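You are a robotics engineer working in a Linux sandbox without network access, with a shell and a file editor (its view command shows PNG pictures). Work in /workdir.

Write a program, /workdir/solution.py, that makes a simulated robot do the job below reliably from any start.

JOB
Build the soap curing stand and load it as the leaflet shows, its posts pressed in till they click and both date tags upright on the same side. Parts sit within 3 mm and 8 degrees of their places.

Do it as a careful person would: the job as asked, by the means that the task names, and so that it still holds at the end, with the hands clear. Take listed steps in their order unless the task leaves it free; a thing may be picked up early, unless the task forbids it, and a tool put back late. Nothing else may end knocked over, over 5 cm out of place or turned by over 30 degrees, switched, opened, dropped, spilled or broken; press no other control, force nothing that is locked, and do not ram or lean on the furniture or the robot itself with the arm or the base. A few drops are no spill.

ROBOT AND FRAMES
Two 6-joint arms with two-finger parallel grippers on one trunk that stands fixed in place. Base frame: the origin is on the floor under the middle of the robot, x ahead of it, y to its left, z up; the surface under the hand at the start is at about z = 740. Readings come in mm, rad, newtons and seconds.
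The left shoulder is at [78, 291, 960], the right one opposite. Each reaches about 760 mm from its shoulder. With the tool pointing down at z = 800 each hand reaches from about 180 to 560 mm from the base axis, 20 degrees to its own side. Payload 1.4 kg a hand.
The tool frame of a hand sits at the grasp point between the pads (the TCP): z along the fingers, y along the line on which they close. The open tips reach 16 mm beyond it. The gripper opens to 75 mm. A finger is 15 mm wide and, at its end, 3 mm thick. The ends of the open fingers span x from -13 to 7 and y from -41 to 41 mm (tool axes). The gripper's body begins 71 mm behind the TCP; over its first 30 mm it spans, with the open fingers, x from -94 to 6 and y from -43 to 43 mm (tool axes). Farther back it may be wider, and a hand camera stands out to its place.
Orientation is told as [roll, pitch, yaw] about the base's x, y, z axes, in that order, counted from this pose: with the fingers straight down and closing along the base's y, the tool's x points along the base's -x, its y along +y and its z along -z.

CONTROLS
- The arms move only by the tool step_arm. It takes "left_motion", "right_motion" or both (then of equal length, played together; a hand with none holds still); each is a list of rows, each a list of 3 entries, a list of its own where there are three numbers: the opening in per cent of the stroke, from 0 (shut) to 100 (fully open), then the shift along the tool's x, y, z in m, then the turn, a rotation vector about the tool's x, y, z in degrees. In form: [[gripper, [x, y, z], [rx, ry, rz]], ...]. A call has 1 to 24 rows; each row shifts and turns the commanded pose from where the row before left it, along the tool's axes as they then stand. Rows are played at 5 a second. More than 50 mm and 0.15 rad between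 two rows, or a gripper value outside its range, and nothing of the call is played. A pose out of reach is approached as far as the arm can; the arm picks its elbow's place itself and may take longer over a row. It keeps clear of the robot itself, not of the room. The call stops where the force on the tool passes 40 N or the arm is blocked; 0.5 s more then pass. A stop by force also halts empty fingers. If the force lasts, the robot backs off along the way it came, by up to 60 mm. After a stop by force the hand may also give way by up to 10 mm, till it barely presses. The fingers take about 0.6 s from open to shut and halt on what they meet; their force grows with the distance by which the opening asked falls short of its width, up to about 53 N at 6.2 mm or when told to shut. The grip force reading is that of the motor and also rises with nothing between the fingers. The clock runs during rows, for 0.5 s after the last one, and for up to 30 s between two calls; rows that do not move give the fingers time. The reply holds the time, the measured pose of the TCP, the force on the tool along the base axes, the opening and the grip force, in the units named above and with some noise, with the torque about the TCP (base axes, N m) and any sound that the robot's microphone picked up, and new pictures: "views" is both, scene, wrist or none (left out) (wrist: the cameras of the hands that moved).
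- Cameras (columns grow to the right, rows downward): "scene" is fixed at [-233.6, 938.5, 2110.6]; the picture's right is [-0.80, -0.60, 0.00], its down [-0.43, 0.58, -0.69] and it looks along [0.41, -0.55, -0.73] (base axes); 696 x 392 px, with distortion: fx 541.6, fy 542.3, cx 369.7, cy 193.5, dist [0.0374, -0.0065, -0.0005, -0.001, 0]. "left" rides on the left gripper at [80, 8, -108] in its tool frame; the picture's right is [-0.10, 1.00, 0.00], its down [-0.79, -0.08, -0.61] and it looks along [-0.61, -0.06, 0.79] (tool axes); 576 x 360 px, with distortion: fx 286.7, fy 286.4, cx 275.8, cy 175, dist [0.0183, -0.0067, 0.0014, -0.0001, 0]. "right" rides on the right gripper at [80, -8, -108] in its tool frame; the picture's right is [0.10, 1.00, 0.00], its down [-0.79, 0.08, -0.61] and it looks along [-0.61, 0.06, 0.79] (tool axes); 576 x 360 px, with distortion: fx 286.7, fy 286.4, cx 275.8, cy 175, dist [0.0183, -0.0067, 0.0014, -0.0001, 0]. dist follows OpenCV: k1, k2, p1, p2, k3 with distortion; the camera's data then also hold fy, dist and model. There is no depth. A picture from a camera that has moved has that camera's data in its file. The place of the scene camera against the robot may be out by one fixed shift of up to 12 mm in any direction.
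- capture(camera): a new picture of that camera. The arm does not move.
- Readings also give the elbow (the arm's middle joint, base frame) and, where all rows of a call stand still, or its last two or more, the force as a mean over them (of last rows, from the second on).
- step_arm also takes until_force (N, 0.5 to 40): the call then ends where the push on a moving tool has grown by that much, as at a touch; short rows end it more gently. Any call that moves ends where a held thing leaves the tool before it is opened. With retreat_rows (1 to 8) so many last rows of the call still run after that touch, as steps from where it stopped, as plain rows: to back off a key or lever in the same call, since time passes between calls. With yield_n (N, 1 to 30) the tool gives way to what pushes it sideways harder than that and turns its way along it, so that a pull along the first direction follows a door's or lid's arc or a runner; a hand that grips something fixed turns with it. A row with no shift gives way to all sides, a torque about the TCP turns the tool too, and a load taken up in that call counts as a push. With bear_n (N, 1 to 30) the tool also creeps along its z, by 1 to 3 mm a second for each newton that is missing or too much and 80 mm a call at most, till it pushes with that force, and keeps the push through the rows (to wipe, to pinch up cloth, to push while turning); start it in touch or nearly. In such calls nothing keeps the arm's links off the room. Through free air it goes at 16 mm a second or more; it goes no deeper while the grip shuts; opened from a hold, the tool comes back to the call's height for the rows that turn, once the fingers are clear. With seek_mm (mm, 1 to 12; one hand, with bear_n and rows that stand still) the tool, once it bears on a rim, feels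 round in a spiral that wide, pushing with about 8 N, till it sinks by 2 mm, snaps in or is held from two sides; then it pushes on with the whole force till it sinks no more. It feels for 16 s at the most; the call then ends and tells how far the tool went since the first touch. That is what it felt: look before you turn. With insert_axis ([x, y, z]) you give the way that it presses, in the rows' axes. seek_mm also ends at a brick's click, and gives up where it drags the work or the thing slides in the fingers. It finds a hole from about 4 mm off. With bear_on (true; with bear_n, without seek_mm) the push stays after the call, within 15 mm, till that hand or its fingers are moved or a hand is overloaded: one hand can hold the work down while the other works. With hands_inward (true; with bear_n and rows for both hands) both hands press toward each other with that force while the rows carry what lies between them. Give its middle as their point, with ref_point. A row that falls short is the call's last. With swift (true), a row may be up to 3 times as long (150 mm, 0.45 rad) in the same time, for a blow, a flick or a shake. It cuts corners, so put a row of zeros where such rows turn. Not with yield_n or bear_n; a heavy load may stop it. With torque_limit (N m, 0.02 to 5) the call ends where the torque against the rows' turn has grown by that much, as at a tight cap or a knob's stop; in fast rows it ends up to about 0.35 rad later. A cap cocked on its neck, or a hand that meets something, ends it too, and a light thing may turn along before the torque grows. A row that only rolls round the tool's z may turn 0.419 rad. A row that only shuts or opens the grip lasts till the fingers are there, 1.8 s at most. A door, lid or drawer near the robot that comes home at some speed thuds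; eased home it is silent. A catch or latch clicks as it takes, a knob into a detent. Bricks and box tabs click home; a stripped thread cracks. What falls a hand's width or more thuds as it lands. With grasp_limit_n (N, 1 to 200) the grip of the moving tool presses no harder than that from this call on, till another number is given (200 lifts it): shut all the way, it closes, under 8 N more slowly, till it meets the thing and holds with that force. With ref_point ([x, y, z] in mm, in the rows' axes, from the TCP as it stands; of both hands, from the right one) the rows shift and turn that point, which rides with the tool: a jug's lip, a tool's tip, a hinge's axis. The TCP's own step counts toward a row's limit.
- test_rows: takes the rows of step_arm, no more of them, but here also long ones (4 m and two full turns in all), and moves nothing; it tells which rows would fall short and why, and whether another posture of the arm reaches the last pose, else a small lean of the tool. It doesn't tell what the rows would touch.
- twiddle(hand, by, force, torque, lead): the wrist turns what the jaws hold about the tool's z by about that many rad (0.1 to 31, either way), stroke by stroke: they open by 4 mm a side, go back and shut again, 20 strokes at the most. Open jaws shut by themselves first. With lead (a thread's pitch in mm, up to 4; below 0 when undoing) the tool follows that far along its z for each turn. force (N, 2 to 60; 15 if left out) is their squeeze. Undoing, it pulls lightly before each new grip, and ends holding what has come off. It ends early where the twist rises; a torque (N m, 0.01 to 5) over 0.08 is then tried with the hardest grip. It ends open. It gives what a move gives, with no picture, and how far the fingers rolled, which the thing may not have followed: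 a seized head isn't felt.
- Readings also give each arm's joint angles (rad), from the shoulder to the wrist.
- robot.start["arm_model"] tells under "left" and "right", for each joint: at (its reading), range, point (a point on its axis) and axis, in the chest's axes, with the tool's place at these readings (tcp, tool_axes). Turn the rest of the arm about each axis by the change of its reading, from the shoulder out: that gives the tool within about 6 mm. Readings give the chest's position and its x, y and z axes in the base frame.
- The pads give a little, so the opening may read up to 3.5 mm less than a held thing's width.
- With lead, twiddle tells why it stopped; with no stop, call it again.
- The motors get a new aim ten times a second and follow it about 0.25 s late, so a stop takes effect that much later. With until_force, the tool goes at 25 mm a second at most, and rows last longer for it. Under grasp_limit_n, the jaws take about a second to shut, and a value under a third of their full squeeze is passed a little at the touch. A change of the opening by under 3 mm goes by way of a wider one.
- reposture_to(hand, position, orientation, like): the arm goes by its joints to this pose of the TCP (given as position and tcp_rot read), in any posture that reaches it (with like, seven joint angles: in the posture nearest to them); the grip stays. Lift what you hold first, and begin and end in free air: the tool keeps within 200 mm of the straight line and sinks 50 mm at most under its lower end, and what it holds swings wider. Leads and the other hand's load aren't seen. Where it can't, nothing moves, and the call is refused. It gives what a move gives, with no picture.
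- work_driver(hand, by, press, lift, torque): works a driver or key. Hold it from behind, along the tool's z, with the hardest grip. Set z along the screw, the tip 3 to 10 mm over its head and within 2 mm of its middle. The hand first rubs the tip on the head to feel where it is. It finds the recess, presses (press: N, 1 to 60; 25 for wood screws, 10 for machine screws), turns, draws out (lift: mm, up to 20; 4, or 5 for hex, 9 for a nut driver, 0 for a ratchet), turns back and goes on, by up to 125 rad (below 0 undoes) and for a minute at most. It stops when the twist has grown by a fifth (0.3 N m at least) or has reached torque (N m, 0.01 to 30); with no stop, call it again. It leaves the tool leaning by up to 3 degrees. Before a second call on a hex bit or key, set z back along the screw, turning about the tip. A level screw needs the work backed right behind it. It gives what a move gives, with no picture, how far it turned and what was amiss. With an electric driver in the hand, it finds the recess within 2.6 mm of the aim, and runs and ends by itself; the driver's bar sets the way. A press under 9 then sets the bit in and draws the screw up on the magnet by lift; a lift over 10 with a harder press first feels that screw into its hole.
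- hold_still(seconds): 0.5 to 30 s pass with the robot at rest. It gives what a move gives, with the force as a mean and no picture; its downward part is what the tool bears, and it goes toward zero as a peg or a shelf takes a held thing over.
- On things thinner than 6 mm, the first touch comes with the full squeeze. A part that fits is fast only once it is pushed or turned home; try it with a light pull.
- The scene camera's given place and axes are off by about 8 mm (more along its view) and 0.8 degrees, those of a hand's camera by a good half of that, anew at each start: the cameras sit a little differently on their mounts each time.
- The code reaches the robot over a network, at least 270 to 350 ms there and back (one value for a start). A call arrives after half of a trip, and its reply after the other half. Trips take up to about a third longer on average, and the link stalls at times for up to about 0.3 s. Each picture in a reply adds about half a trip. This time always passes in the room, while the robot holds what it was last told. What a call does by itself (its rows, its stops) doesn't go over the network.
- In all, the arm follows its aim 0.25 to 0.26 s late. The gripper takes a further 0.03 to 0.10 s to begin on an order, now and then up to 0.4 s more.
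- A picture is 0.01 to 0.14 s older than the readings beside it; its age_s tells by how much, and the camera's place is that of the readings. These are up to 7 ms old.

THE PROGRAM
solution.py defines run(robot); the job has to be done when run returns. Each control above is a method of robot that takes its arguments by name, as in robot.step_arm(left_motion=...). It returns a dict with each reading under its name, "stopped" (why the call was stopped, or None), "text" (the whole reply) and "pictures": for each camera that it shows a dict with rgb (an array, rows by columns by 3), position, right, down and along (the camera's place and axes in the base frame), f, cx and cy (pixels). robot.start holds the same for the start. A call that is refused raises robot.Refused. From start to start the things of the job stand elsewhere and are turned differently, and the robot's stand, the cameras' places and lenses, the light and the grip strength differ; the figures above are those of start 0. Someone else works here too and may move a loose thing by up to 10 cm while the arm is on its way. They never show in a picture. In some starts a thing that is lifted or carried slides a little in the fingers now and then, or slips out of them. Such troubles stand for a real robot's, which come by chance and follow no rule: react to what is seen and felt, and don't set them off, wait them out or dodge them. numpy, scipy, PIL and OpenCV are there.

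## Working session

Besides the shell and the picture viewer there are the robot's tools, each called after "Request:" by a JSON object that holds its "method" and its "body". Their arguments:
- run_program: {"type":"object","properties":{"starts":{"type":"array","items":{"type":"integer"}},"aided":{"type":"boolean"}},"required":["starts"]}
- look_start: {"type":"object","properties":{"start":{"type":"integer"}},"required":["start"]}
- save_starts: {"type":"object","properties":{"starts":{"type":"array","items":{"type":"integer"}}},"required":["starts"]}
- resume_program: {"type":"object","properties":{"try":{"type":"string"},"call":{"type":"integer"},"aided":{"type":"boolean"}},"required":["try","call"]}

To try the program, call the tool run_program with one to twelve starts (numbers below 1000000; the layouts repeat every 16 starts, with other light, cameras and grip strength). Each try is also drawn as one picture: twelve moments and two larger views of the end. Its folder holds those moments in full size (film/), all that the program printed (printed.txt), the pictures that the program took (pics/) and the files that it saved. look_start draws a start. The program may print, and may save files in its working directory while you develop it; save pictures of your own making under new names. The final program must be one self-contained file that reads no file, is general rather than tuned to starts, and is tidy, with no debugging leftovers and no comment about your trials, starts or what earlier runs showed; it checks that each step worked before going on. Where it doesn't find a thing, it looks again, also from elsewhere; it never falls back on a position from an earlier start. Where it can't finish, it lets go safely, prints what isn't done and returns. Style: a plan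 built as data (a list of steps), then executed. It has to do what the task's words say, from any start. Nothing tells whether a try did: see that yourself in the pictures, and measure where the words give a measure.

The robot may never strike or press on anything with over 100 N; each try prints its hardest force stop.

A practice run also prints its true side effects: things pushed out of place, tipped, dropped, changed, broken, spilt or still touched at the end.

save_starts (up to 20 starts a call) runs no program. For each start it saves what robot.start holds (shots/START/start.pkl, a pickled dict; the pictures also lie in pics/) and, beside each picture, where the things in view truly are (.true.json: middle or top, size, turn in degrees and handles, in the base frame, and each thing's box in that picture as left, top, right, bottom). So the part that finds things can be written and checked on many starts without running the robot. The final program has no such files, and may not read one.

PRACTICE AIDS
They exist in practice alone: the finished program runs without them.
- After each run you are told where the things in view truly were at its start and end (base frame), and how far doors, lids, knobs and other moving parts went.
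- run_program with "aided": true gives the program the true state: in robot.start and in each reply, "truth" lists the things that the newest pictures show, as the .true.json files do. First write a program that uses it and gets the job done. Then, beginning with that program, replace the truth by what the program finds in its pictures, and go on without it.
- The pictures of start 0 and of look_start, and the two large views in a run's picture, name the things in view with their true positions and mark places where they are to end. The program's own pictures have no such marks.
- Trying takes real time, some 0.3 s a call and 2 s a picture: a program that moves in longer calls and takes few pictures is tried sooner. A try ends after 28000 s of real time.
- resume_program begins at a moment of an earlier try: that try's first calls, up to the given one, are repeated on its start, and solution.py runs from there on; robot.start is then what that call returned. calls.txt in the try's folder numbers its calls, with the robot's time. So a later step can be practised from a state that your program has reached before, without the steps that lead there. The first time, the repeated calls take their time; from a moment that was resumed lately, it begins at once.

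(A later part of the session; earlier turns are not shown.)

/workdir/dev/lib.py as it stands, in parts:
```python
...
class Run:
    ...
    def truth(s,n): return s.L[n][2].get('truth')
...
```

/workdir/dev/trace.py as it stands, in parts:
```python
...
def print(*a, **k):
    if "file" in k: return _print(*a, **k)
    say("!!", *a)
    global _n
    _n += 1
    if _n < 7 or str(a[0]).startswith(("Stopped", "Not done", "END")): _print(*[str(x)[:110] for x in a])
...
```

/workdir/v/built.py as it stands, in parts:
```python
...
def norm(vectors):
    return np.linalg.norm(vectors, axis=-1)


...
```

Request:
{"method": "run_program", "body": {"starts": [91,93,94,95,96,97,98,99,100,101,102,103], "aided": true}}

```text
start 91: the program ran to its end; ended at 939 s after 426 calls; force stops 0; side effects: none; picture: runs/030_start91/film.png
truly, at the start (base frame, mm): curing stand base middle [486.0, -22.0, 761.0], turned -90.0 degrees; upper deck middle [346.0, -22.0, 775.0], turned -90.0 degrees; fresh charcoal soap middle [278.0, -474.0, 769.0], turned 146.0 degrees; fresh clay soap middle [485.0, 207.0, 771.0], turned 133.0 degrees; fresh charcoal soap middle [533.0, -264.0, 771.0], turned 112.0 degrees; fresh clay soap middle [371.0, 333.0, 771.0], turned 104.0 degrees; fresh charcoal soap middle [421.0, 424.0, 765.0], turned -92.0 degrees; fresh clay soap middle [354.0, -443.0, 771.0], turned 28.0 degrees; fresh rose soap middle [514.0, 348.0, 771.0], turned -43.0 degrees; fresh honey soap middle [617.0, -463.0, 765.0], turned 30.0 degrees; fresh rose soap middle [526.0, 427.0, 769.0], turned 127.0 degrees; fresh honey soap middle [372.0, -332.0, 771.0], turned 170.0 degrees; fresh rose soap middle [314.0, 486.0, 765.0], turned 134.0 degrees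; fresh honey soap middle [457.0, -361.0, 771.0], turned -40.0 degrees; blue date tag middle [298.0, -372.0, 766.0], turned -90.0 degrees; orange date tag middle [298.0, -282.0, 766.0], turned -90.0 degrees
truly, at the end (base frame, mm): curing stand base middle [486.0, -22.0, 761.0], turned -90.0 degrees; upper deck middle [486.0, -23.0, 875.0], turned -90.0 degrees; fresh charcoal soap middle [486.0, 13.0, 789.0], turned -90.0 degrees; fresh clay soap middle [487.0, -57.0, 789.0], turned 90.0 degrees; fresh charcoal soap middle [487.0, -101.0, 789.0], turned 90.0 degrees; fresh clay soap middle [486.0, 57.0, 789.0], turned 90.0 degrees; fresh charcoal soap middle [486.0, 100.0, 789.0], turned -89.0 degrees; fresh clay soap middle [486.0, -143.0, 789.0], turned 90.0 degrees; fresh rose soap middle [487.0, 13.0, 879.0], turned -90.0 degrees; fresh honey soap middle [487.0, 55.0, 879.0], turned 90.0 degrees; fresh rose soap middle [487.0, -101.0, 879.0], turned 91.0 degrees; fresh honey soap middle [487.0, -59.0, 879.0], turned -90.0 degrees; fresh rose soap middle [486.0, 98.0, 879.0], turned 90.0 degrees; fresh honey soap middle [487.0, -143.0, 879.0], turned -90.0 degrees; blue date tag middle [451.0, -21.0, 784.0], turned 90.0 degrees; orange date tag middle [449.0, -23.0, 874.0], turned -90.0 degrees
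Trying again: the honey soap slipped out of the fingers
END calls 426 cpu 97 troubles 1 seated 19

start 93: the program ran to its end; ended at 942 s after 430 calls; force stops 0; side effects: none; picture: runs/030_start93/film.png
truly, at the start (base frame, mm): curing stand base middle [486.0, -72.0, 761.0], turned -90.0 degrees; upper deck middle [346.0, -72.0, 775.0], turned -90.0 degrees; fresh charcoal soap middle [434.0, -355.0, 771.0], turned -104.0 degrees; fresh clay soap middle [453.0, 167.0, 771.0], turned -119.0 degrees; fresh charcoal soap middle [284.0, -517.0, 769.0], turned -49.0 degrees; fresh clay soap middle [603.0, 297.0, 765.0], turned -123.0 degrees; fresh charcoal soap middle [545.0, 389.0, 751.0], turned -100.0 degrees; fresh clay soap middle [407.0, -458.0, 771.0], turned 60.0 degrees; fresh rose soap middle [395.0, 430.0, 765.0], turned 173.0 degrees; fresh honey soap middle [495.0, -451.0, 771.0], turned 173.0 degrees; fresh rose soap middle [552.0, 197.0, 770.0], turned 124.0 degrees; fresh honey soap middle [565.0, -484.0, 769.0], turned -79.0 degrees; fresh rose soap middle [461.0, 365.0, 770.0], turned 20.0 degrees; fresh honey soap middle [671.0, -340.0, 765.0], turned 174.0 degrees; blue date tag middle [298.0, -422.0, 766.0], turned -90.0 degrees; orange date tag middle [298.0, -332.0, 766.0], turned -90.0 degrees
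truly, at the end (base frame, mm): curing stand base middle [486.0, -72.0, 761.0], turned -90.0 degrees; upper deck middle [487.0, -73.0, 875.0], turned -90.0 degrees; fresh charcoal soap middle [487.0, -36.0, 789.0], turned -90.0 degrees; fresh clay soap middle [487.0, 7.0, 789.0], turned -90.0 degrees; fresh charcoal soap middle [487.0, -150.0, 789.0], turned 90.0 degrees; fresh clay soap middle [487.0, -109.0, 789.0], turned -90.0 degrees; fresh charcoal soap middle [486.0, 48.0, 789.0], turned -90.0 degrees; fresh clay soap middle [486.0, -193.0, 789.0], turned 90.0 degrees; fresh rose soap middle [488.0, -152.0, 879.0], turned 90.0 degrees; fresh honey soap middle [488.0, -194.0, 879.0], turned -90.0 degrees; fresh rose soap middle [486.0, 47.0, 879.0], turned 90.0 degrees; fresh honey soap middle [487.0, 5.0, 879.0], turned -90.0 degrees; fresh rose soap middle [487.0, -36.0, 879.0], turned -90.0 degrees; fresh honey soap middle [488.0, -108.0, 879.0], turned 90.0 degrees; blue date tag middle [451.0, -72.0, 784.0], turned 90.0 degrees; orange date tag middle [450.0, -72.0, 874.0], turned -90.0 degrees
END calls 430 cpu 106 troubles 0 seated 19

start 94: the program ran to its end; ended at 925 s after 454 calls; force stops 0; side effects: none; picture: runs/030_start94/film.png
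truly, at the start (base frame, mm): curing stand base middle [486.0, -22.0, 761.0], turned -90.0 degrees; upper deck middle [346.0, -22.0, 775.0], turned -90.0 degrees; fresh charcoal soap middle [461.0, -470.0, 769.0], turned -163.0 degrees; fresh clay soap middle [555.0, 347.0, 770.0], turned 129.0 degrees; fresh charcoal soap middle [612.0, -451.0, 765.0], turned -14.0 degrees; fresh clay soap middle [386.0, 275.0, 771.0], turned -90.0 degrees; fresh charcoal soap middle [390.0, 413.0, 771.0], turned 22.0 degrees; fresh clay soap middle [405.0, -343.0, 771.0], turned -81.0 degrees; fresh rose soap middle [452.0, 430.0, 769.0], turned 162.0 degrees; fresh honey soap middle [367.0, -491.0, 751.0], turned -107.0 degrees; fresh rose soap middle [530.0, 255.0, 771.0], turned 177.0 degrees; fresh honey soap middle [665.0, -306.0, 765.0], turned 70.0 degrees; fresh rose soap middle [427.0, 343.0, 771.0], turned -85.0 degrees; fresh honey soap middle [503.0, -361.0, 771.0], turned 155.0 degrees; blue date tag middle [298.0, -372.0, 766.0], turned -90.0 degrees; orange date tag middle [298.0, -282.0, 766.0], turned -90.0 degrees
truly, at the end (base frame, mm): curing stand base middle [486.0, -22.0, 761.0], turned -90.0 degrees; upper deck middle [486.0, -21.0, 875.0], turned -90.0 degrees; fresh charcoal soap middle [487.0, 14.0, 789.0], turned -90.0 degrees; fresh clay soap middle [485.0, -58.0, 789.0], turned 90.0 degrees; fresh charcoal soap middle [486.0, -101.0, 789.0], turned 90.0 degrees; fresh clay soap middle [487.0, 57.0, 789.0], turned -90.0 degrees; fresh charcoal soap middle [485.0, 100.0, 789.0], turned 90.0 degrees; fresh clay soap middle [487.0, -144.0, 789.0], turned -90.0 degrees; fresh rose soap middle [486.0, -100.0, 879.0], turned 90.0 degrees; fresh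 honey soap middle [485.0, -58.0, 879.0], turned -90.0 degrees; fresh rose soap middle [485.0, 14.0, 879.0], turned -90.0 degrees; fresh honey soap middle [487.0, 58.0, 879.0], turned 91.0 degrees; fresh rose soap middle [485.0, 99.0, 879.0], turned -90.0 degrees; fresh honey soap middle [485.0, -142.0, 879.0], turned 89.0 degrees; blue date tag middle [450.0, -22.0, 784.0], turned -90.0 degrees; orange date tag middle [448.0, -22.0, 874.0], turned 90.0 degrees
END calls 454 cpu 97 troubles 0 seated 19

start 95: the program ran to its end; ended at 1151 s after 503 calls; force stops 0; side effects: none; picture: runs/030_start95/film.png
truly, at the start (base frame, mm): curing stand base middle [536.0, -222.0, 761.0], turned -90.0 degrees; upper deck middle [397.0, -243.0, 775.0], turned 82.0 degrees; fresh charcoal soap middle [702.0, -618.0, 765.0], turned -173.0 degrees; fresh clay soap middle [425.0, 62.0, 771.0], turned 94.0 degrees; fresh charcoal soap middle [438.0, -507.0, 771.0], turned 44.0 degrees; fresh clay soap middle [591.0, 204.0, 771.0], turned 179.0 degrees; fresh charcoal soap middle [559.0, 41.0, 771.0], turned 3.0 degrees; fresh clay soap middle [336.0, -671.0, 765.0], turned -86.0 degrees; fresh rose soap middle [640.0, 67.0, 765.0], turned 68.0 degrees; fresh honey soap middle [517.0, -501.0, 771.0], turned -28.0 degrees; fresh rose soap middle [466.0, 242.0, 751.0], turned -78.0 degrees; fresh honey soap middle [481.0, -593.0, 771.0], turned -150.0 degrees; fresh rose soap middle [436.0, 13.0, 771.0], turned -90.0 degrees; fresh honey soap middle [398.0, -594.0, 771.0], turned -136.0 degrees; blue date tag middle [348.0, -572.0, 766.0], turned -90.0 degrees; orange date tag middle [348.0, -482.0, 766.0], turned -90.0 degrees
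truly, at the end (base frame, mm): curing stand base middle [536.0, -222.0, 761.0], turned -90.0 degrees; upper deck middle [536.0, -223.0, 875.0], turned -90.0 degrees; fresh charcoal soap middle [537.0, -302.0, 789.0], turned -90.0 degrees; fresh clay soap middle [536.0, -257.0, 789.0], turned 90.0 degrees; fresh charcoal soap middle [535.0, -186.0, 789.0], turned 90.0 degrees; fresh clay soap middle [537.0, -144.0, 789.0], turned -91.0 degrees; fresh charcoal soap middle [537.0, -100.0, 789.0], turned -90.0 degrees; fresh clay soap middle [537.0, -343.0, 789.0], turned 90.0 degrees; fresh rose soap middle [537.0, -186.0, 879.0], turned 91.0 degrees; fresh honey soap middle [536.0, -259.0, 879.0], turned -90.0 degrees; fresh rose soap middle [535.0, -102.0, 879.0], turned 90.0 degrees; fresh honey soap middle [536.0, -345.0, 879.0], turned -90.0 degrees; fresh rose soap middle [537.0, -300.0, 879.0], turned -90.0 degrees; fresh honey soap middle [536.0, -145.0, 879.0], turned -90.0 degrees; blue date tag middle [500.0, -222.0, 784.0], turned 90.0 degrees; orange date tag middle [498.0, -223.0, 874.0], turned 90.0 degrees
Trying again: the charcoal soap is not seen in its place
END calls 503 cpu 113 troubles 1 seated 19

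start 96: the program ran to its end; ended at 876 s after 416 calls; force stops 0; side effects: none; picture: runs/030_start96/film.png
truly, at the start (base frame, mm): curing stand base middle [536.0, -72.0, 761.0], turned -90.0 degrees; upper deck middle [396.0, -72.0, 775.0], turned -90.0 degrees; fresh charcoal soap middle [398.0, -339.0, 771.0], turned 89.0 degrees; fresh clay soap middle [553.0, 154.0, 771.0], turned 106.0 degrees; fresh charcoal soap middle [725.0, -335.0, 765.0], turned 139.0 degrees; fresh clay soap middle [368.0, 386.0, 768.0], turned -18.0 degrees; fresh charcoal soap middle [692.0, 231.0, 765.0], turned 63.0 degrees; fresh clay soap middle [387.0, -520.0, 765.0], turned -85.0 degrees; fresh rose soap middle [430.0, 229.0, 771.0], turned 135.0 degrees; fresh honey soap middle [517.0, -306.0, 771.0], turned 156.0 degrees; fresh rose soap middle [544.0, 402.0, 765.0], turned 72.0 degrees; fresh honey soap middle [521.0, -475.0, 771.0], turned 178.0 degrees; fresh rose soap middle [504.0, 246.0, 771.0], turned 168.0 degrees; fresh honey soap middle [418.0, -279.0, 771.0], turned -98.0 degrees; blue date tag middle [348.0, -422.0, 766.0], turned -90.0 degrees; orange date tag middle [348.0, -332.0, 766.0], turned -90.0 degrees
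truly, at the end (base frame, mm): curing stand base middle [537.0, -72.0, 761.0], turned -90.0 degrees; upper deck middle [536.0, -71.0, 875.0], turned -90.0 degrees; fresh charcoal soap middle [536.0, -152.0, 789.0], turned 90.0 degrees; fresh clay soap middle [538.0, -108.0, 789.0], turned 90.0 degrees; fresh clay soap middle [537.0, -194.0, 789.0], turned -90.0 degrees; fresh rose soap middle [537.0, -149.0, 879.0], turned 91.0 degrees; fresh honey soap middle [536.0, 7.0, 879.0], turned 90.0 degrees; fresh rose soap middle [537.0, -34.0, 879.0], turned 89.0 degrees; fresh honey soap middle [535.0, -193.0, 879.0], turned -90.0 degrees; fresh rose soap middle [537.0, 50.0, 879.0], turned -90.0 degrees; fresh honey soap middle [535.0, -108.0, 879.0], turned -90.0 degrees; corner post middle [571.0, 90.0, 806.0], turned -79.0 degrees; corner post middle [503.0, -234.0, 806.0], turned -150.0 degrees; corner post middle [571.0, -234.0, 806.0], turned -160.0 degrees
END calls 416 cpu 89 troubles 0 seated 19

start 97: the program ran to its end; ended at 885 s after 450 calls; force stops 0; side effects: none; picture: runs/030_start97/film.png
truly, at the start (base frame, mm): curing stand base middle [586.0, -22.0, 761.0], turned -90.0 degrees; upper deck middle [446.0, -22.0, 775.0], turned -90.0 degrees; fresh charcoal soap middle [562.0, -520.0, 765.0], turned 25.0 degrees; fresh clay soap middle [568.0, 389.0, 771.0], turned -37.0 degrees; fresh charcoal soap middle [737.0, -332.0, 765.0], turned 165.0 degrees; fresh clay soap middle [537.0, 275.0, 771.0], turned -14.0 degrees; fresh charcoal soap middle [351.0, 231.0, 765.0], turned 1.0 degrees; fresh clay soap middle [621.0, -434.0, 771.0], turned 0.0 degrees; fresh rose soap middle [614.0, 304.0, 771.0], turned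 -98.0 degrees; fresh honey soap middle [544.0, -393.0, 771.0], turned 152.0 degrees; fresh rose soap middle [465.0, 470.0, 765.0], turned -64.0 degrees; fresh honey soap middle [433.0, -431.0, 771.0], turned -76.0 degrees; fresh rose soap middle [455.0, 217.0, 771.0], turned -23.0 degrees; fresh honey soap middle [613.0, -253.0, 771.0], turned -161.0 degrees; blue date tag middle [398.0, -372.0, 766.0], turned -90.0 degrees; orange date tag middle [398.0, -282.0, 766.0], turned -90.0 degrees
truly, at the end (base frame, mm): curing stand base middle [586.0, -22.0, 761.0], turned -90.0 degrees; upper deck middle [587.0, -21.0, 875.0], turned -90.0 degrees; fresh charcoal soap middle [585.0, 14.0, 789.0], turned 91.0 degrees; fresh clay soap middle [587.0, 55.0, 789.0], turned -90.0 degrees; fresh charcoal soap middle [587.0, -100.0, 789.0], turned 90.0 degrees; fresh clay soap middle [587.0, -58.0, 789.0], turned -90.0 degrees; fresh charcoal soap middle [586.0, 99.0, 789.0], turned -90.0 degrees; fresh clay soap middle [587.0, -142.0, 789.0], turned 91.0 degrees; fresh rose soap middle [588.0, 15.0, 879.0], turned -88.0 degrees; fresh honey soap middle [588.0, -143.0, 879.0], turned 90.0 degrees; fresh rose soap middle [587.0, 99.0, 879.0], turned -91.0 degrees; fresh honey soap middle [588.0, -56.0, 879.0], turned -90.0 degrees; fresh rose soap middle [588.0, -100.0, 879.0], turned -89.0 degrees; fresh honey soap middle [587.0, 56.0, 879.0], turned 91.0 degrees; blue date tag middle [549.0, -22.0, 784.0], turned 90.0 degrees; orange date tag middle [549.0, -21.0, 874.0], turned -90.0 degrees
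END calls 450 cpu 73 troubles 0 seated 19

start 98: the program ran to its end; ended at 1088 s after 528 calls; force stops 0; side effects: none; picture: runs/030_start98/film.png
truly, at the start (base frame, mm): curing stand base middle [536.0, -222.0, 761.0], turned -90.0 degrees; upper deck middle [396.0, -222.0, 775.0], turned -90.0 degrees; fresh charcoal soap middle [481.0, -523.0, 771.0], turned 3.0 degrees; fresh clay soap middle [641.0, 50.0, 751.0], turned 160.0 degrees; fresh charcoal soap middle [683.0, -514.0, 765.0], turned -9.0 degrees; fresh clay soap middle [320.0, -74.0, 771.0], turned -176.0 degrees; fresh charcoal soap middle [497.0, 140.0, 771.0], turned -147.0 degrees; fresh clay soap middle [628.0, -638.0, 751.0], turned -116.0 degrees; fresh rose soap middle [623.0, 177.0, 751.0], turned -70.0 degrees; fresh honey soap middle [324.0, -671.0, 769.0], turned 16.0 degrees; fresh rose soap middle [435.0, 14.0, 771.0], turned 149.0 degrees; fresh honey soap middle [477.0, -691.0, 765.0], turned -67.0 degrees; fresh rose soap middle [556.0, 278.0, 765.0], turned 120.0 degrees; fresh honey soap middle [483.0, -449.0, 771.0], turned 61.0 degrees; blue date tag middle [348.0, -572.0, 766.0], turned -90.0 degrees; orange date tag middle [348.0, -482.0, 766.0], turned -90.0 degrees
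truly, at the end (base frame, mm): curing stand base middle [536.0, -222.0, 761.0], turned -90.0 degrees; upper deck middle [536.0, -221.0, 875.0], turned -90.0 degrees; fresh charcoal soap middle [535.0, -187.0, 789.0], turned 90.0 degrees; fresh clay soap middle [537.0, -144.0, 789.0], turned -90.0 degrees; fresh charcoal soap middle [535.0, -301.0, 789.0], turned -91.0 degrees; fresh clay soap middle [536.0, -343.0, 789.0], turned 91.0 degrees; fresh charcoal soap middle [537.0, -102.0, 789.0], turned -90.0 degrees; fresh clay soap middle [535.0, -257.0, 789.0], turned 91.0 degrees; fresh rose soap middle [535.0, -186.0, 879.0], turned 91.0 degrees; fresh honey soap middle [535.0, -258.0, 879.0], turned 91.0 degrees; fresh rose soap middle [535.0, -299.0, 879.0], turned 91.0 degrees; fresh honey soap middle [535.0, -343.0, 879.0], turned -90.0 degrees; fresh rose soap middle [536.0, -100.0, 879.0], turned 91.0 degrees; fresh honey soap middle [536.0, -142.0, 879.0], turned 90.0 degrees; blue date tag middle [500.0, -222.0, 784.0], turned -90.0 degrees; orange date tag middle [498.0, -220.0, 874.0], turned 90.0 degrees
Trying again: the clay soap is not seen in its place
END calls 528 cpu 104 troubles 1 seated 19

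start 99: the program ran to its end; ended at 994 s after 458 calls; force stops 0; side effects: none; picture: runs/030_start99/film.png
truly, at the start (base frame, mm): curing stand base middle [552.0, -77.0, 761.0], turned 89.0 degrees; upper deck middle [420.0, -119.0, 775.0], turned -92.0 degrees; fresh charcoal soap middle [377.0, -385.0, 771.0], turned -3.0 degrees; fresh clay soap middle [552.0, 233.0, 771.0], turned 72.0 degrees; fresh charcoal soap middle [567.0, -501.0, 771.0], turned 104.0 degrees; fresh clay soap middle [436.0, 225.0, 771.0], turned -90.0 degrees; fresh charcoal soap middle [411.0, 379.0, 769.0], turned 40.0 degrees; fresh clay soap middle [296.0, -281.0, 765.0], turned -178.0 degrees; fresh rose soap middle [432.0, 161.0, 771.0], turned 22.0 degrees; fresh honey soap middle [397.0, -475.0, 771.0], turned 80.0 degrees; fresh rose soap middle [463.0, 292.0, 771.0], turned -33.0 degrees; fresh honey soap middle [463.0, -403.0, 771.0], turned 28.0 degrees; fresh rose soap middle [575.0, 433.0, 765.0], turned -141.0 degrees; fresh honey soap middle [616.0, -321.0, 769.0], turned -69.0 degrees; blue date tag middle [348.0, -422.0, 766.0], turned -90.0 degrees; orange date tag middle [348.0, -332.0, 766.0], turned -90.0 degrees
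truly, at the end (base frame, mm): curing stand base middle [552.0, -77.0, 761.0], turned 89.0 degrees; upper deck middle [551.0, -76.0, 875.0], turned 89.0 degrees; fresh charcoal soap middle [550.0, -197.0, 789.0], turned -91.0 degrees; fresh clay soap middle [554.0, -40.0, 789.0], turned 89.0 degrees; fresh charcoal soap middle [553.0, -114.0, 789.0], turned 88.0 degrees; fresh clay soap middle [555.0, 43.0, 789.0], turned -92.0 degrees; fresh charcoal soap middle [553.0, 1.0, 789.0], turned 89.0 degrees; fresh clay soap middle [550.0, -155.0, 789.0], turned -91.0 degrees; fresh rose soap middle [551.0, -113.0, 879.0], turned 89.0 degrees; fresh honey soap middle [551.0, -39.0, 879.0], turned 89.0 degrees; fresh rose soap middle [550.0, -196.0, 879.0], turned -91.0 degrees; fresh honey soap middle [550.0, -153.0, 879.0], turned 89.0 degrees; fresh rose soap middle [554.0, 3.0, 879.0], turned -92.0 degrees; fresh honey soap middle [554.0, 46.0, 879.0], turned -91.0 degrees; corner post middle [522.0, 86.0, 806.0], turned 9.0 degrees; corner post middle [589.0, 85.0, 806.0], turned -92.0 degrees
END calls 458 cpu 92 troubles 0 seated 19

start 100: the program ran to its end; ended at 909 s after 437 calls; force stops 0; side effects: none; picture: runs/030_start100/film.png
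truly, at the start (base frame, mm): curing stand base middle [586.0, -122.0, 761.0], turned -90.0 degrees; upper deck middle [446.0, -122.0, 775.0], turned -90.0 degrees; fresh charcoal soap middle [408.0, -569.0, 765.0], turned -90.0 degrees; fresh clay soap middle [534.0, 156.0, 771.0], turned -60.0 degrees; fresh charcoal soap middle [486.0, -357.0, 771.0], turned -90.0 degrees; fresh clay soap middle [465.0, 393.0, 765.0], turned 15.0 degrees; fresh charcoal soap middle [718.0, 162.0, 765.0], turned 14.0 degrees; fresh clay soap middle [469.0, -411.0, 771.0], turned -123.0 degrees; fresh rose soap middle [588.0, 332.0, 769.0], turned 3.0 degrees; fresh honey soap middle [555.0, -510.0, 771.0], turned 176.0 degrees; fresh rose soap middle [616.0, 135.0, 771.0], turned 29.0 degrees; fresh honey soap middle [635.0, -477.0, 771.0], turned -42.0 degrees; fresh rose soap middle [540.0, 348.0, 765.0], turned -31.0 degrees; fresh honey soap middle [634.0, -404.0, 771.0], turned -98.0 degrees; blue date tag middle [398.0, -472.0, 766.0], turned -90.0 degrees; orange date tag middle [398.0, -382.0, 766.0], turned -90.0 degrees
truly, at the end (base frame, mm): curing stand base middle [586.0, -122.0, 761.0], turned -90.0 degrees; upper deck middle [587.0, -121.0, 875.0], turned -90.0 degrees; fresh charcoal soap middle [586.0, -86.0, 789.0], turned -90.0 degrees; fresh clay soap middle [587.0, -158.0, 789.0], turned -89.0 degrees; fresh charcoal soap middle [585.0, -202.0, 789.0], turned -90.0 degrees; fresh clay soap middle [587.0, -45.0, 789.0], turned -91.0 degrees; fresh charcoal soap middle [586.0, -1.0, 789.0], turned 88.0 degrees; fresh clay soap middle [587.0, -243.0, 789.0], turned -90.0 degrees; fresh rose soap middle [587.0, -199.0, 879.0], turned -90.0 degrees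; fresh honey soap middle [586.0, -156.0, 879.0], turned -90.0 degrees; fresh rose soap middle [587.0, -1.0, 879.0], turned 90.0 degrees; fresh honey soap middle [586.0, -44.0, 879.0], turned -90.0 degrees; fresh rose soap middle [587.0, -86.0, 879.0], turned -90.0 degrees; fresh honey soap middle [587.0, -243.0, 879.0], turned -90.0 degrees; blue date tag middle [550.0, -121.0, 784.0], turned 90.0 degrees; orange date tag middle [549.0, -122.0, 874.0], turned 90.0 degrees
END calls 437 cpu 69 troubles 0 seated 19

start 101: the program ran to its end; ended at 978 s after 469 calls; force stops 0; side effects: none; picture: runs/030_start101/film.png
truly, at the start (base frame, mm): curing stand base middle [536.0, -122.0, 761.0], turned -90.0 degrees; upper deck middle [396.0, -122.0, 775.0], turned -90.0 degrees; fresh charcoal soap middle [418.0, -448.0, 771.0], turned 70.0 degrees; fresh clay soap middle [535.0, 167.0, 771.0], turned 97.0 degrees; fresh charcoal soap middle [436.0, -357.0, 771.0], turned -90.0 degrees; fresh clay soap middle [474.0, 300.0, 771.0], turned 85.0 degrees; fresh charcoal soap middle [415.0, 174.0, 771.0], turned -73.0 degrees; fresh clay soap middle [463.0, -532.0, 771.0], turned -64.0 degrees; fresh rose soap middle [493.0, 233.0, 771.0], turned 72.0 degrees; fresh honey soap middle [300.0, -526.0, 765.0], turned 174.0 degrees; fresh rose soap middle [434.0, 394.0, 765.0], turned 86.0 degrees; fresh honey soap middle [563.0, -441.0, 771.0], turned 97.0 degrees; fresh rose soap middle [630.0, 329.0, 751.0], turned 5.0 degrees; fresh honey soap middle [553.0, -524.0, 771.0], turned 62.0 degrees; blue date tag middle [348.0, -472.0, 766.0], turned -90.0 degrees; orange date tag middle [348.0, -382.0, 766.0], turned -90.0 degrees
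truly, at the end (base frame, mm): curing stand base middle [536.0, -122.0, 761.0], turned -90.0 degrees; upper deck middle [536.0, -121.0, 875.0], turned -90.0 degrees; fresh charcoal soap middle [536.0, -86.0, 789.0], turned 90.0 degrees; fresh clay soap middle [537.0, -158.0, 789.0], turned 90.0 degrees; fresh charcoal soap middle [536.0, -200.0, 789.0], turned -90.0 degrees; fresh clay soap middle [537.0, -44.0, 789.0], turned 89.0 degrees; fresh charcoal soap middle [537.0, -1.0, 789.0], turned -90.0 degrees; fresh clay soap middle [536.0, -244.0, 789.0], turned -90.0 degrees; fresh rose soap middle [537.0, -85.0, 879.0], turned 90.0 degrees; fresh honey soap middle [537.0, -242.0, 879.0], turned -89.0 degrees; fresh rose soap middle [536.0, -1.0, 879.0], turned 90.0 degrees; fresh honey soap middle [536.0, -158.0, 879.0], turned 90.0 degrees; fresh rose soap middle [538.0, -199.0, 879.0], turned -89.0 degrees; fresh honey soap middle [537.0, -43.0, 879.0], turned 90.0 degrees; blue date tag middle [500.0, -122.0, 784.0], turned 90.0 degrees; orange date tag middle [499.0, -122.0, 874.0], turned 91.0 degrees
Trying again: the charcoal soap is not seen in its place
END calls 469 cpu 86 troubles 1 seated 19

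start 102: the program ran to its end; ended at 971 s after 457 calls; force stops 0; side effects: none; picture: runs/030_start102/film.png
truly, at the start (base frame, mm): curing stand base middle [486.0, -172.0, 761.0], turned -90.0 degrees; upper deck middle [346.0, -172.0, 775.0], turned -90.0 degrees; fresh charcoal soap middle [594.0, -469.0, 765.0], turned 80.0 degrees; fresh clay soap middle [445.0, 171.0, 771.0], turned 121.0 degrees; fresh charcoal soap middle [332.0, -446.0, 771.0], turned 175.0 degrees; fresh clay soap middle [247.0, 66.0, 765.0], turned 180.0 degrees; fresh charcoal soap middle [420.0, 245.0, 771.0], turned -76.0 degrees; fresh clay soap middle [378.0, -379.0, 771.0], turned -80.0 degrees; fresh rose soap middle [585.0, 99.0, 751.0], turned 107.0 degrees; fresh honey soap middle [566.0, -546.0, 769.0], turned 127.0 degrees; fresh rose soap middle [641.0, 149.0, 765.0], turned 165.0 degrees; fresh honey soap middle [500.0, -628.0, 769.0], turned -148.0 degrees; fresh rose soap middle [358.0, 52.0, 771.0], turned 81.0 degrees; fresh honey soap middle [403.0, -457.0, 771.0], turned -97.0 degrees; blue date tag middle [298.0, -522.0, 766.0], turned -90.0 degrees; orange date tag middle [298.0, -432.0, 766.0], turned -90.0 degrees
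truly, at the end (base frame, mm): curing stand base middle [486.0, -172.0, 761.0], turned -90.0 degrees; upper deck middle [485.0, -171.0, 875.0], turned -90.0 degrees; fresh charcoal soap middle [486.0, -251.0, 789.0], turned 90.0 degrees; fresh clay soap middle [485.0, -207.0, 789.0], turned 90.0 degrees; fresh charcoal soap middle [485.0, -136.0, 789.0], turned -90.0 degrees; fresh clay soap middle [487.0, -93.0, 789.0], turned 90.0 degrees; fresh charcoal soap middle [485.0, -51.0, 789.0], turned -89.0 degrees; fresh clay soap middle [487.0, -293.0, 789.0], turned -90.0 degrees; fresh rose soap middle [486.0, -135.0, 879.0], turned 91.0 degrees; fresh honey soap middle [486.0, -208.0, 879.0], turned -89.0 degrees; fresh rose soap middle [484.0, -51.0, 879.0], turned 90.0 degrees; fresh honey soap middle [486.0, -293.0, 879.0], turned -89.0 degrees; fresh rose soap middle [486.0, -251.0, 879.0], turned 90.0 degrees; fresh honey soap middle [486.0, -93.0, 879.0], turned -90.0 degrees; blue date tag middle [450.0, -172.0, 784.0], turned 91.0 degrees; orange date tag middle [448.0, -171.0, 874.0], turned 90.0 degrees
END calls 457 cpu 115 troubles 0 seated 19

start 103: the program ran to its end; ended at 975 s after 473 calls; force stops 0; side effects: none; picture: runs/030_start103/film.png
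truly, at the start (base frame, mm): curing stand base middle [486.0, -122.0, 761.0], turned -90.0 degrees; upper deck middle [346.0, -122.0, 775.0], turned -90.0 degrees; fresh charcoal soap middle [519.0, -590.0, 765.0], turned 53.0 degrees; fresh clay soap middle [419.0, 292.0, 771.0], turned 170.0 degrees; fresh charcoal soap middle [386.0, -357.0, 771.0], turned -90.0 degrees; fresh clay soap middle [345.0, 399.0, 765.0], turned -153.0 degrees; fresh charcoal soap middle [500.0, 220.0, 771.0], turned -72.0 degrees; fresh clay soap middle [488.0, -340.0, 771.0], turned -67.0 degrees; fresh rose soap middle [497.0, 289.0, 771.0], turned 70.0 degrees; fresh honey soap middle [564.0, -410.0, 769.0], turned 67.0 degrees; fresh rose soap middle [624.0, 253.0, 765.0], turned -62.0 degrees; fresh honey soap middle [473.0, -469.0, 771.0], turned -59.0 degrees; fresh rose soap middle [565.0, 146.0, 765.0], turned 3.0 degrees; fresh honey soap middle [318.0, -544.0, 771.0], turned 94.0 degrees; blue date tag middle [298.0, -472.0, 766.0], turned -90.0 degrees; orange date tag middle [298.0, -382.0, 766.0], turned -90.0 degrees
truly, at the end (base frame, mm): curing stand base middle [487.0, -122.0, 761.0], turned -90.0 degrees; upper deck middle [487.0, -123.0, 875.0], turned -90.0 degrees; fresh charcoal soap middle [487.0, -201.0, 789.0], turned 90.0 degrees; fresh clay soap middle [488.0, -159.0, 789.0], turned 90.0 degrees; fresh charcoal soap middle [486.0, -87.0, 789.0], turned -90.0 degrees; fresh clay soap middle [486.0, -44.0, 789.0], turned 90.0 degrees; fresh charcoal soap middle [486.0, -1.0, 789.0], turned -90.0 degrees; fresh clay soap middle [486.0, -244.0, 789.0], turned -90.0 degrees; fresh rose soap middle [488.0, -2.0, 879.0], turned 90.0 degrees; fresh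 honey soap middle [487.0, -160.0, 879.0], turned 90.0 degrees; fresh rose soap middle [486.0, -86.0, 879.0], turned -90.0 degrees; fresh honey soap middle [487.0, -45.0, 879.0], turned -90.0 degrees; fresh rose soap middle [486.0, -202.0, 879.0], turned 90.0 degrees; fresh honey soap middle [486.0, -244.0, 879.0], turned 90.0 degrees; blue date tag middle [451.0, -122.0, 784.0], turned 91.0 degrees; orange date tag middle [449.0, -123.0, 874.0], turned 90.0 degrees
END calls 473 cpu 113 troubles 0 seated 19
```

```bash
cd /workdir/dev; cat > t27.py <<'P'
from ld import *
for d in sys.argv[1:]:
    R=Run(d);last={}
    for n in range(1,len(R.L)):
        for u in R.truth(n) or []:
            if 'tag' in u['name'] or 'deck' in u['name'] or 'base' in u['name']: last[u['name']]=(n,u['centre'],u['tilt'])
    print(d,len(R.L),last)
P
timeout 200 python t27.py 030_start96 030_start99; cd ../runs; for d in 030_*; do echo $d snaps $(grep -c "HOME post.*snap" $d/log.txt) pecks $(grep -c PECK $d/log.txt) mislay $(grep -c MISLAY $d/log.txt) stages $(grep -c STAGE $d/log.txt); done
```

```text
030_start96 417 {'curing stand base': (416, [537.0, -72.0, 761.0], 0), 'upper deck': (416, [536.0, -71.0, 875.0], 0), 'blue date tag': (416, [501.0, -72.0, 784.0], 0), 'orange date tag': (416, [499.0, -71.0, 874.0], 5)}
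030_start99 459 {'curing stand base': (458, [552.0, -77.0, 761.0], 0), 'upper deck': (458, [551.0, -76.0, 875.0], 0), 'blue date tag': (458, [587.0, -78.0, 784.0], 6), 'orange date tag': (458, [586.0, -77.0, 874.0], 3)}
030_start100 snaps 4 pecks 0 mislay 0 stages 1
030_start101 snaps 4 pecks 3 mislay 1 stages 2
030_start102 snaps 4 pecks 1 mislay 0 stages 1
030_start103 snaps 4 pecks 4 mislay 0 stages 1
030_start91 snaps 4 pecks 0 mislay 1 stages 0
030_start93 snaps 4 pecks 0 mislay 0 stages 1
030_start94 snaps 4 pecks 4 mislay 0 stages 0
030_start95 snaps 4 pecks 0 mislay 2 stages 4
030_start96 snaps 4 pecks 0 mislay 0 stages 0
030_start97 snaps 4 pecks 1 mislay 0 stages 1
030_start98 snaps 4 pecks 1 mislay 1 stages 4
030_start99 snaps 4 pecks 1 mislay 0 stages 0
```

View /workdir/runs/030_start96/film.png

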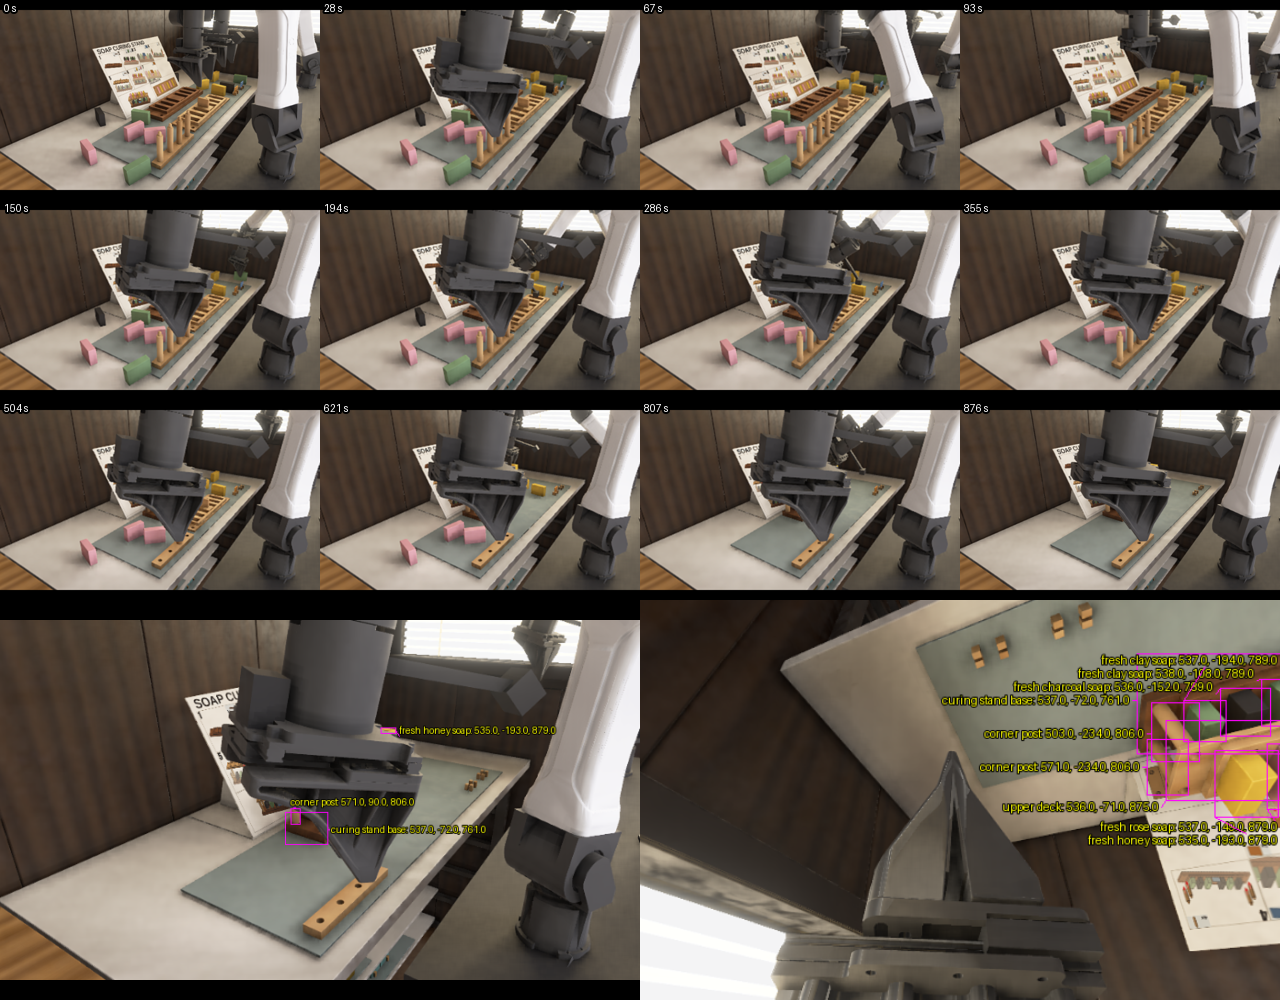

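```bash
cd /workdir/runs; for s in 91 95 98 101; do echo == $s; grep -n "MISLAY\|FOUND\|!!\|STAGE" 030_start$s/log.txt | cut -c1-170; done; cd ../dev; cat > t28.py <<'P'
# largest forces, moves of loose things by the robot, tag tilts
from ld import *
import re
for d in sys.argv[1:]:
    F=[]
    for l in open('/workdir/runs/%s/log.txt'%d):
        m=re.search(r'#(\d+) .* F \[([^\]]*)\]',l)
        if m: F.append((norm(np.array(m.group(2).split(),float)),int(m.group(1))))
    print(d,['%.0f@%d'%f for f in sorted(F)[-3:]])
P
timeout 100 python t28.py $(ls ../runs | grep ^030_)
```

```text
== 91
45:  FOUND [('honey soap', [371.0, -334.0, 770.0], [0.0, 0.0, 1.0], False), ('honey soap', [456.0, -363.0, 771.0], [-0.0, -0.0, 1.0], False), ('honey soap', [615.0, -464.
463:!! Trying again: the honey soap slipped out of the fingers
464:  MISLAY honey soap [ 378.  -327.1  994.4]
474:  FOUND [('honey soap', [383.0, -359.0, 770.0], [0.0, 0.0, 1.0], False)] lost []
648:!! END calls 426 cpu 97 troubles 1 seated 19
== 95
46:  FOUND [('honey soap', [396.0, -596.0, 771.0], [-0.01, 0.0, 1.0], False), ('honey soap', [516.0, -503.0, 771.0], [-0.0, -0.01, 1.0], False), ('honey soap', [479.0, -5
202:MOVE charcoal soap [ 701.  -620.6  764.4] right w0 lean 60>60 askew 0 cost -18.4 STAGE [ 674.9 -597.4  764.4]
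207:  MISLAY charcoal soap [ 701.  -620.6  764.4]
208:!! Trying again: the charcoal soap is not seen in its place
216:  FOUND [] lost []
217:MOVE charcoal soap [ 702.4 -619.   766.2] right w0 lean 60>60 askew 0 cost -18.6 STAGE [ 676.1 -595.9  766.2]
229:  MISLAY charcoal soap [ 676.1 -595.9  766.2]
237:  FOUND [] lost []
238:MOVE honey soap [ 479.  -594.6  771.4] right w22 lean 14>15 askew 0 cost 1.8 STAGE [412.9  77.5 771. ]
258:MOVE charcoal soap [ 676.6 -597.9  765.3] right w70 lean 60>60 askew 0 cost 11.5 STAGE [ 427.9 -492.5  771. ]
743:!! END calls 503 cpu 113 troubles 1 seated 19
== 98
45:  FOUND [('honey soap', [481.0, -450.0, 771.0], [0.0, -0.0, 1.0], False), ('honey soap', [321.0, -676.0, 768.0], [0.1, -0.02, 0.99], False), ('honey soap', [475.0, -69
170:MOVE clay soap [638.5  48.1 751.3] left w70 lean 44>-45 askew 0 cost 8.1 STAGE [519.7  17.2 771. ]
177:  MISLAY clay soap [637.1  52.  747.4]
178:!! Trying again: the clay soap is not seen in its place
186:  FOUND [('clay soap', [693.0, 70.0, 748.0], [0.0, 1.0, 0.02], False)] lost []
187:MOVE clay soap [692.8  70.4 748.3] left w70 lean 45>-45 askew 0 cost 7.7 STAGE [519.7  17.2 771. ]
254:MOVE clay soap [ 625.3 -640.6  751.5] right w70 lean 43>-45 askew 0 cost 6.6 STAGE [ 504.7 -537.8  771. ]
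676:MOVE rose soap [621.4 177.9 749.3] left w70 lean 39>-44 askew 0 cost 7.2 STAGE [ 384.7 -132.8  771. ]
788:!! END calls 528 cpu 104 troubles 1 seated 19
== 101
41:  FOUND [('honey soap', [564.0, -442.0, 770.0], [0.0, -0.0, 1.0], False), ('honey soap', [555.0, -526.0, 770.0], [-0.01, -0.01, 1.0], False), ('honey soap', [300.0, -5
131:  MISLAY charcoal soap [414.1 174.6 770.3]
132:!! Trying again: the charcoal soap is not seen in its place
141:  FOUND [] lost []
200:MOVE clay soap [533.9 167.4 769.9] left w22 lean 15>15 askew 0 cost 4.2 STAGE [415.7 105.2 771. ]
616:MOVE rose soap [628.4 330.  750.4] left w70 lean 43>-44 askew 0 cost 6.6 STAGE [ 385.7 -134.8  771. ]
727:!! END calls 469 cpu 86 troubles 1 seated 19
030_start100 ['8@355', '8@211', '9@209']
030_start101 ['8@428', '9@242', '12@450']
030_start102 ['11@173', '12@315', '13@233']
030_start103 ['10@384', '11@248', '13@397']
030_start91 ['9@361', '9@206', '10@326']
030_start93 ['9@283', '10@397', '11@106']
030_start94 ['9@196', '10@124', '12@216']
030_start95 ['10@318', '11@114', '11@297']
030_start96 ['11@223', '11@141', '15@139']
030_start97 ['9@64', '10@274', '11@188']
030_start98 ['10@366', '10@279', '11@166']
030_start99 ['10@297', '15@175', '20@176']
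```

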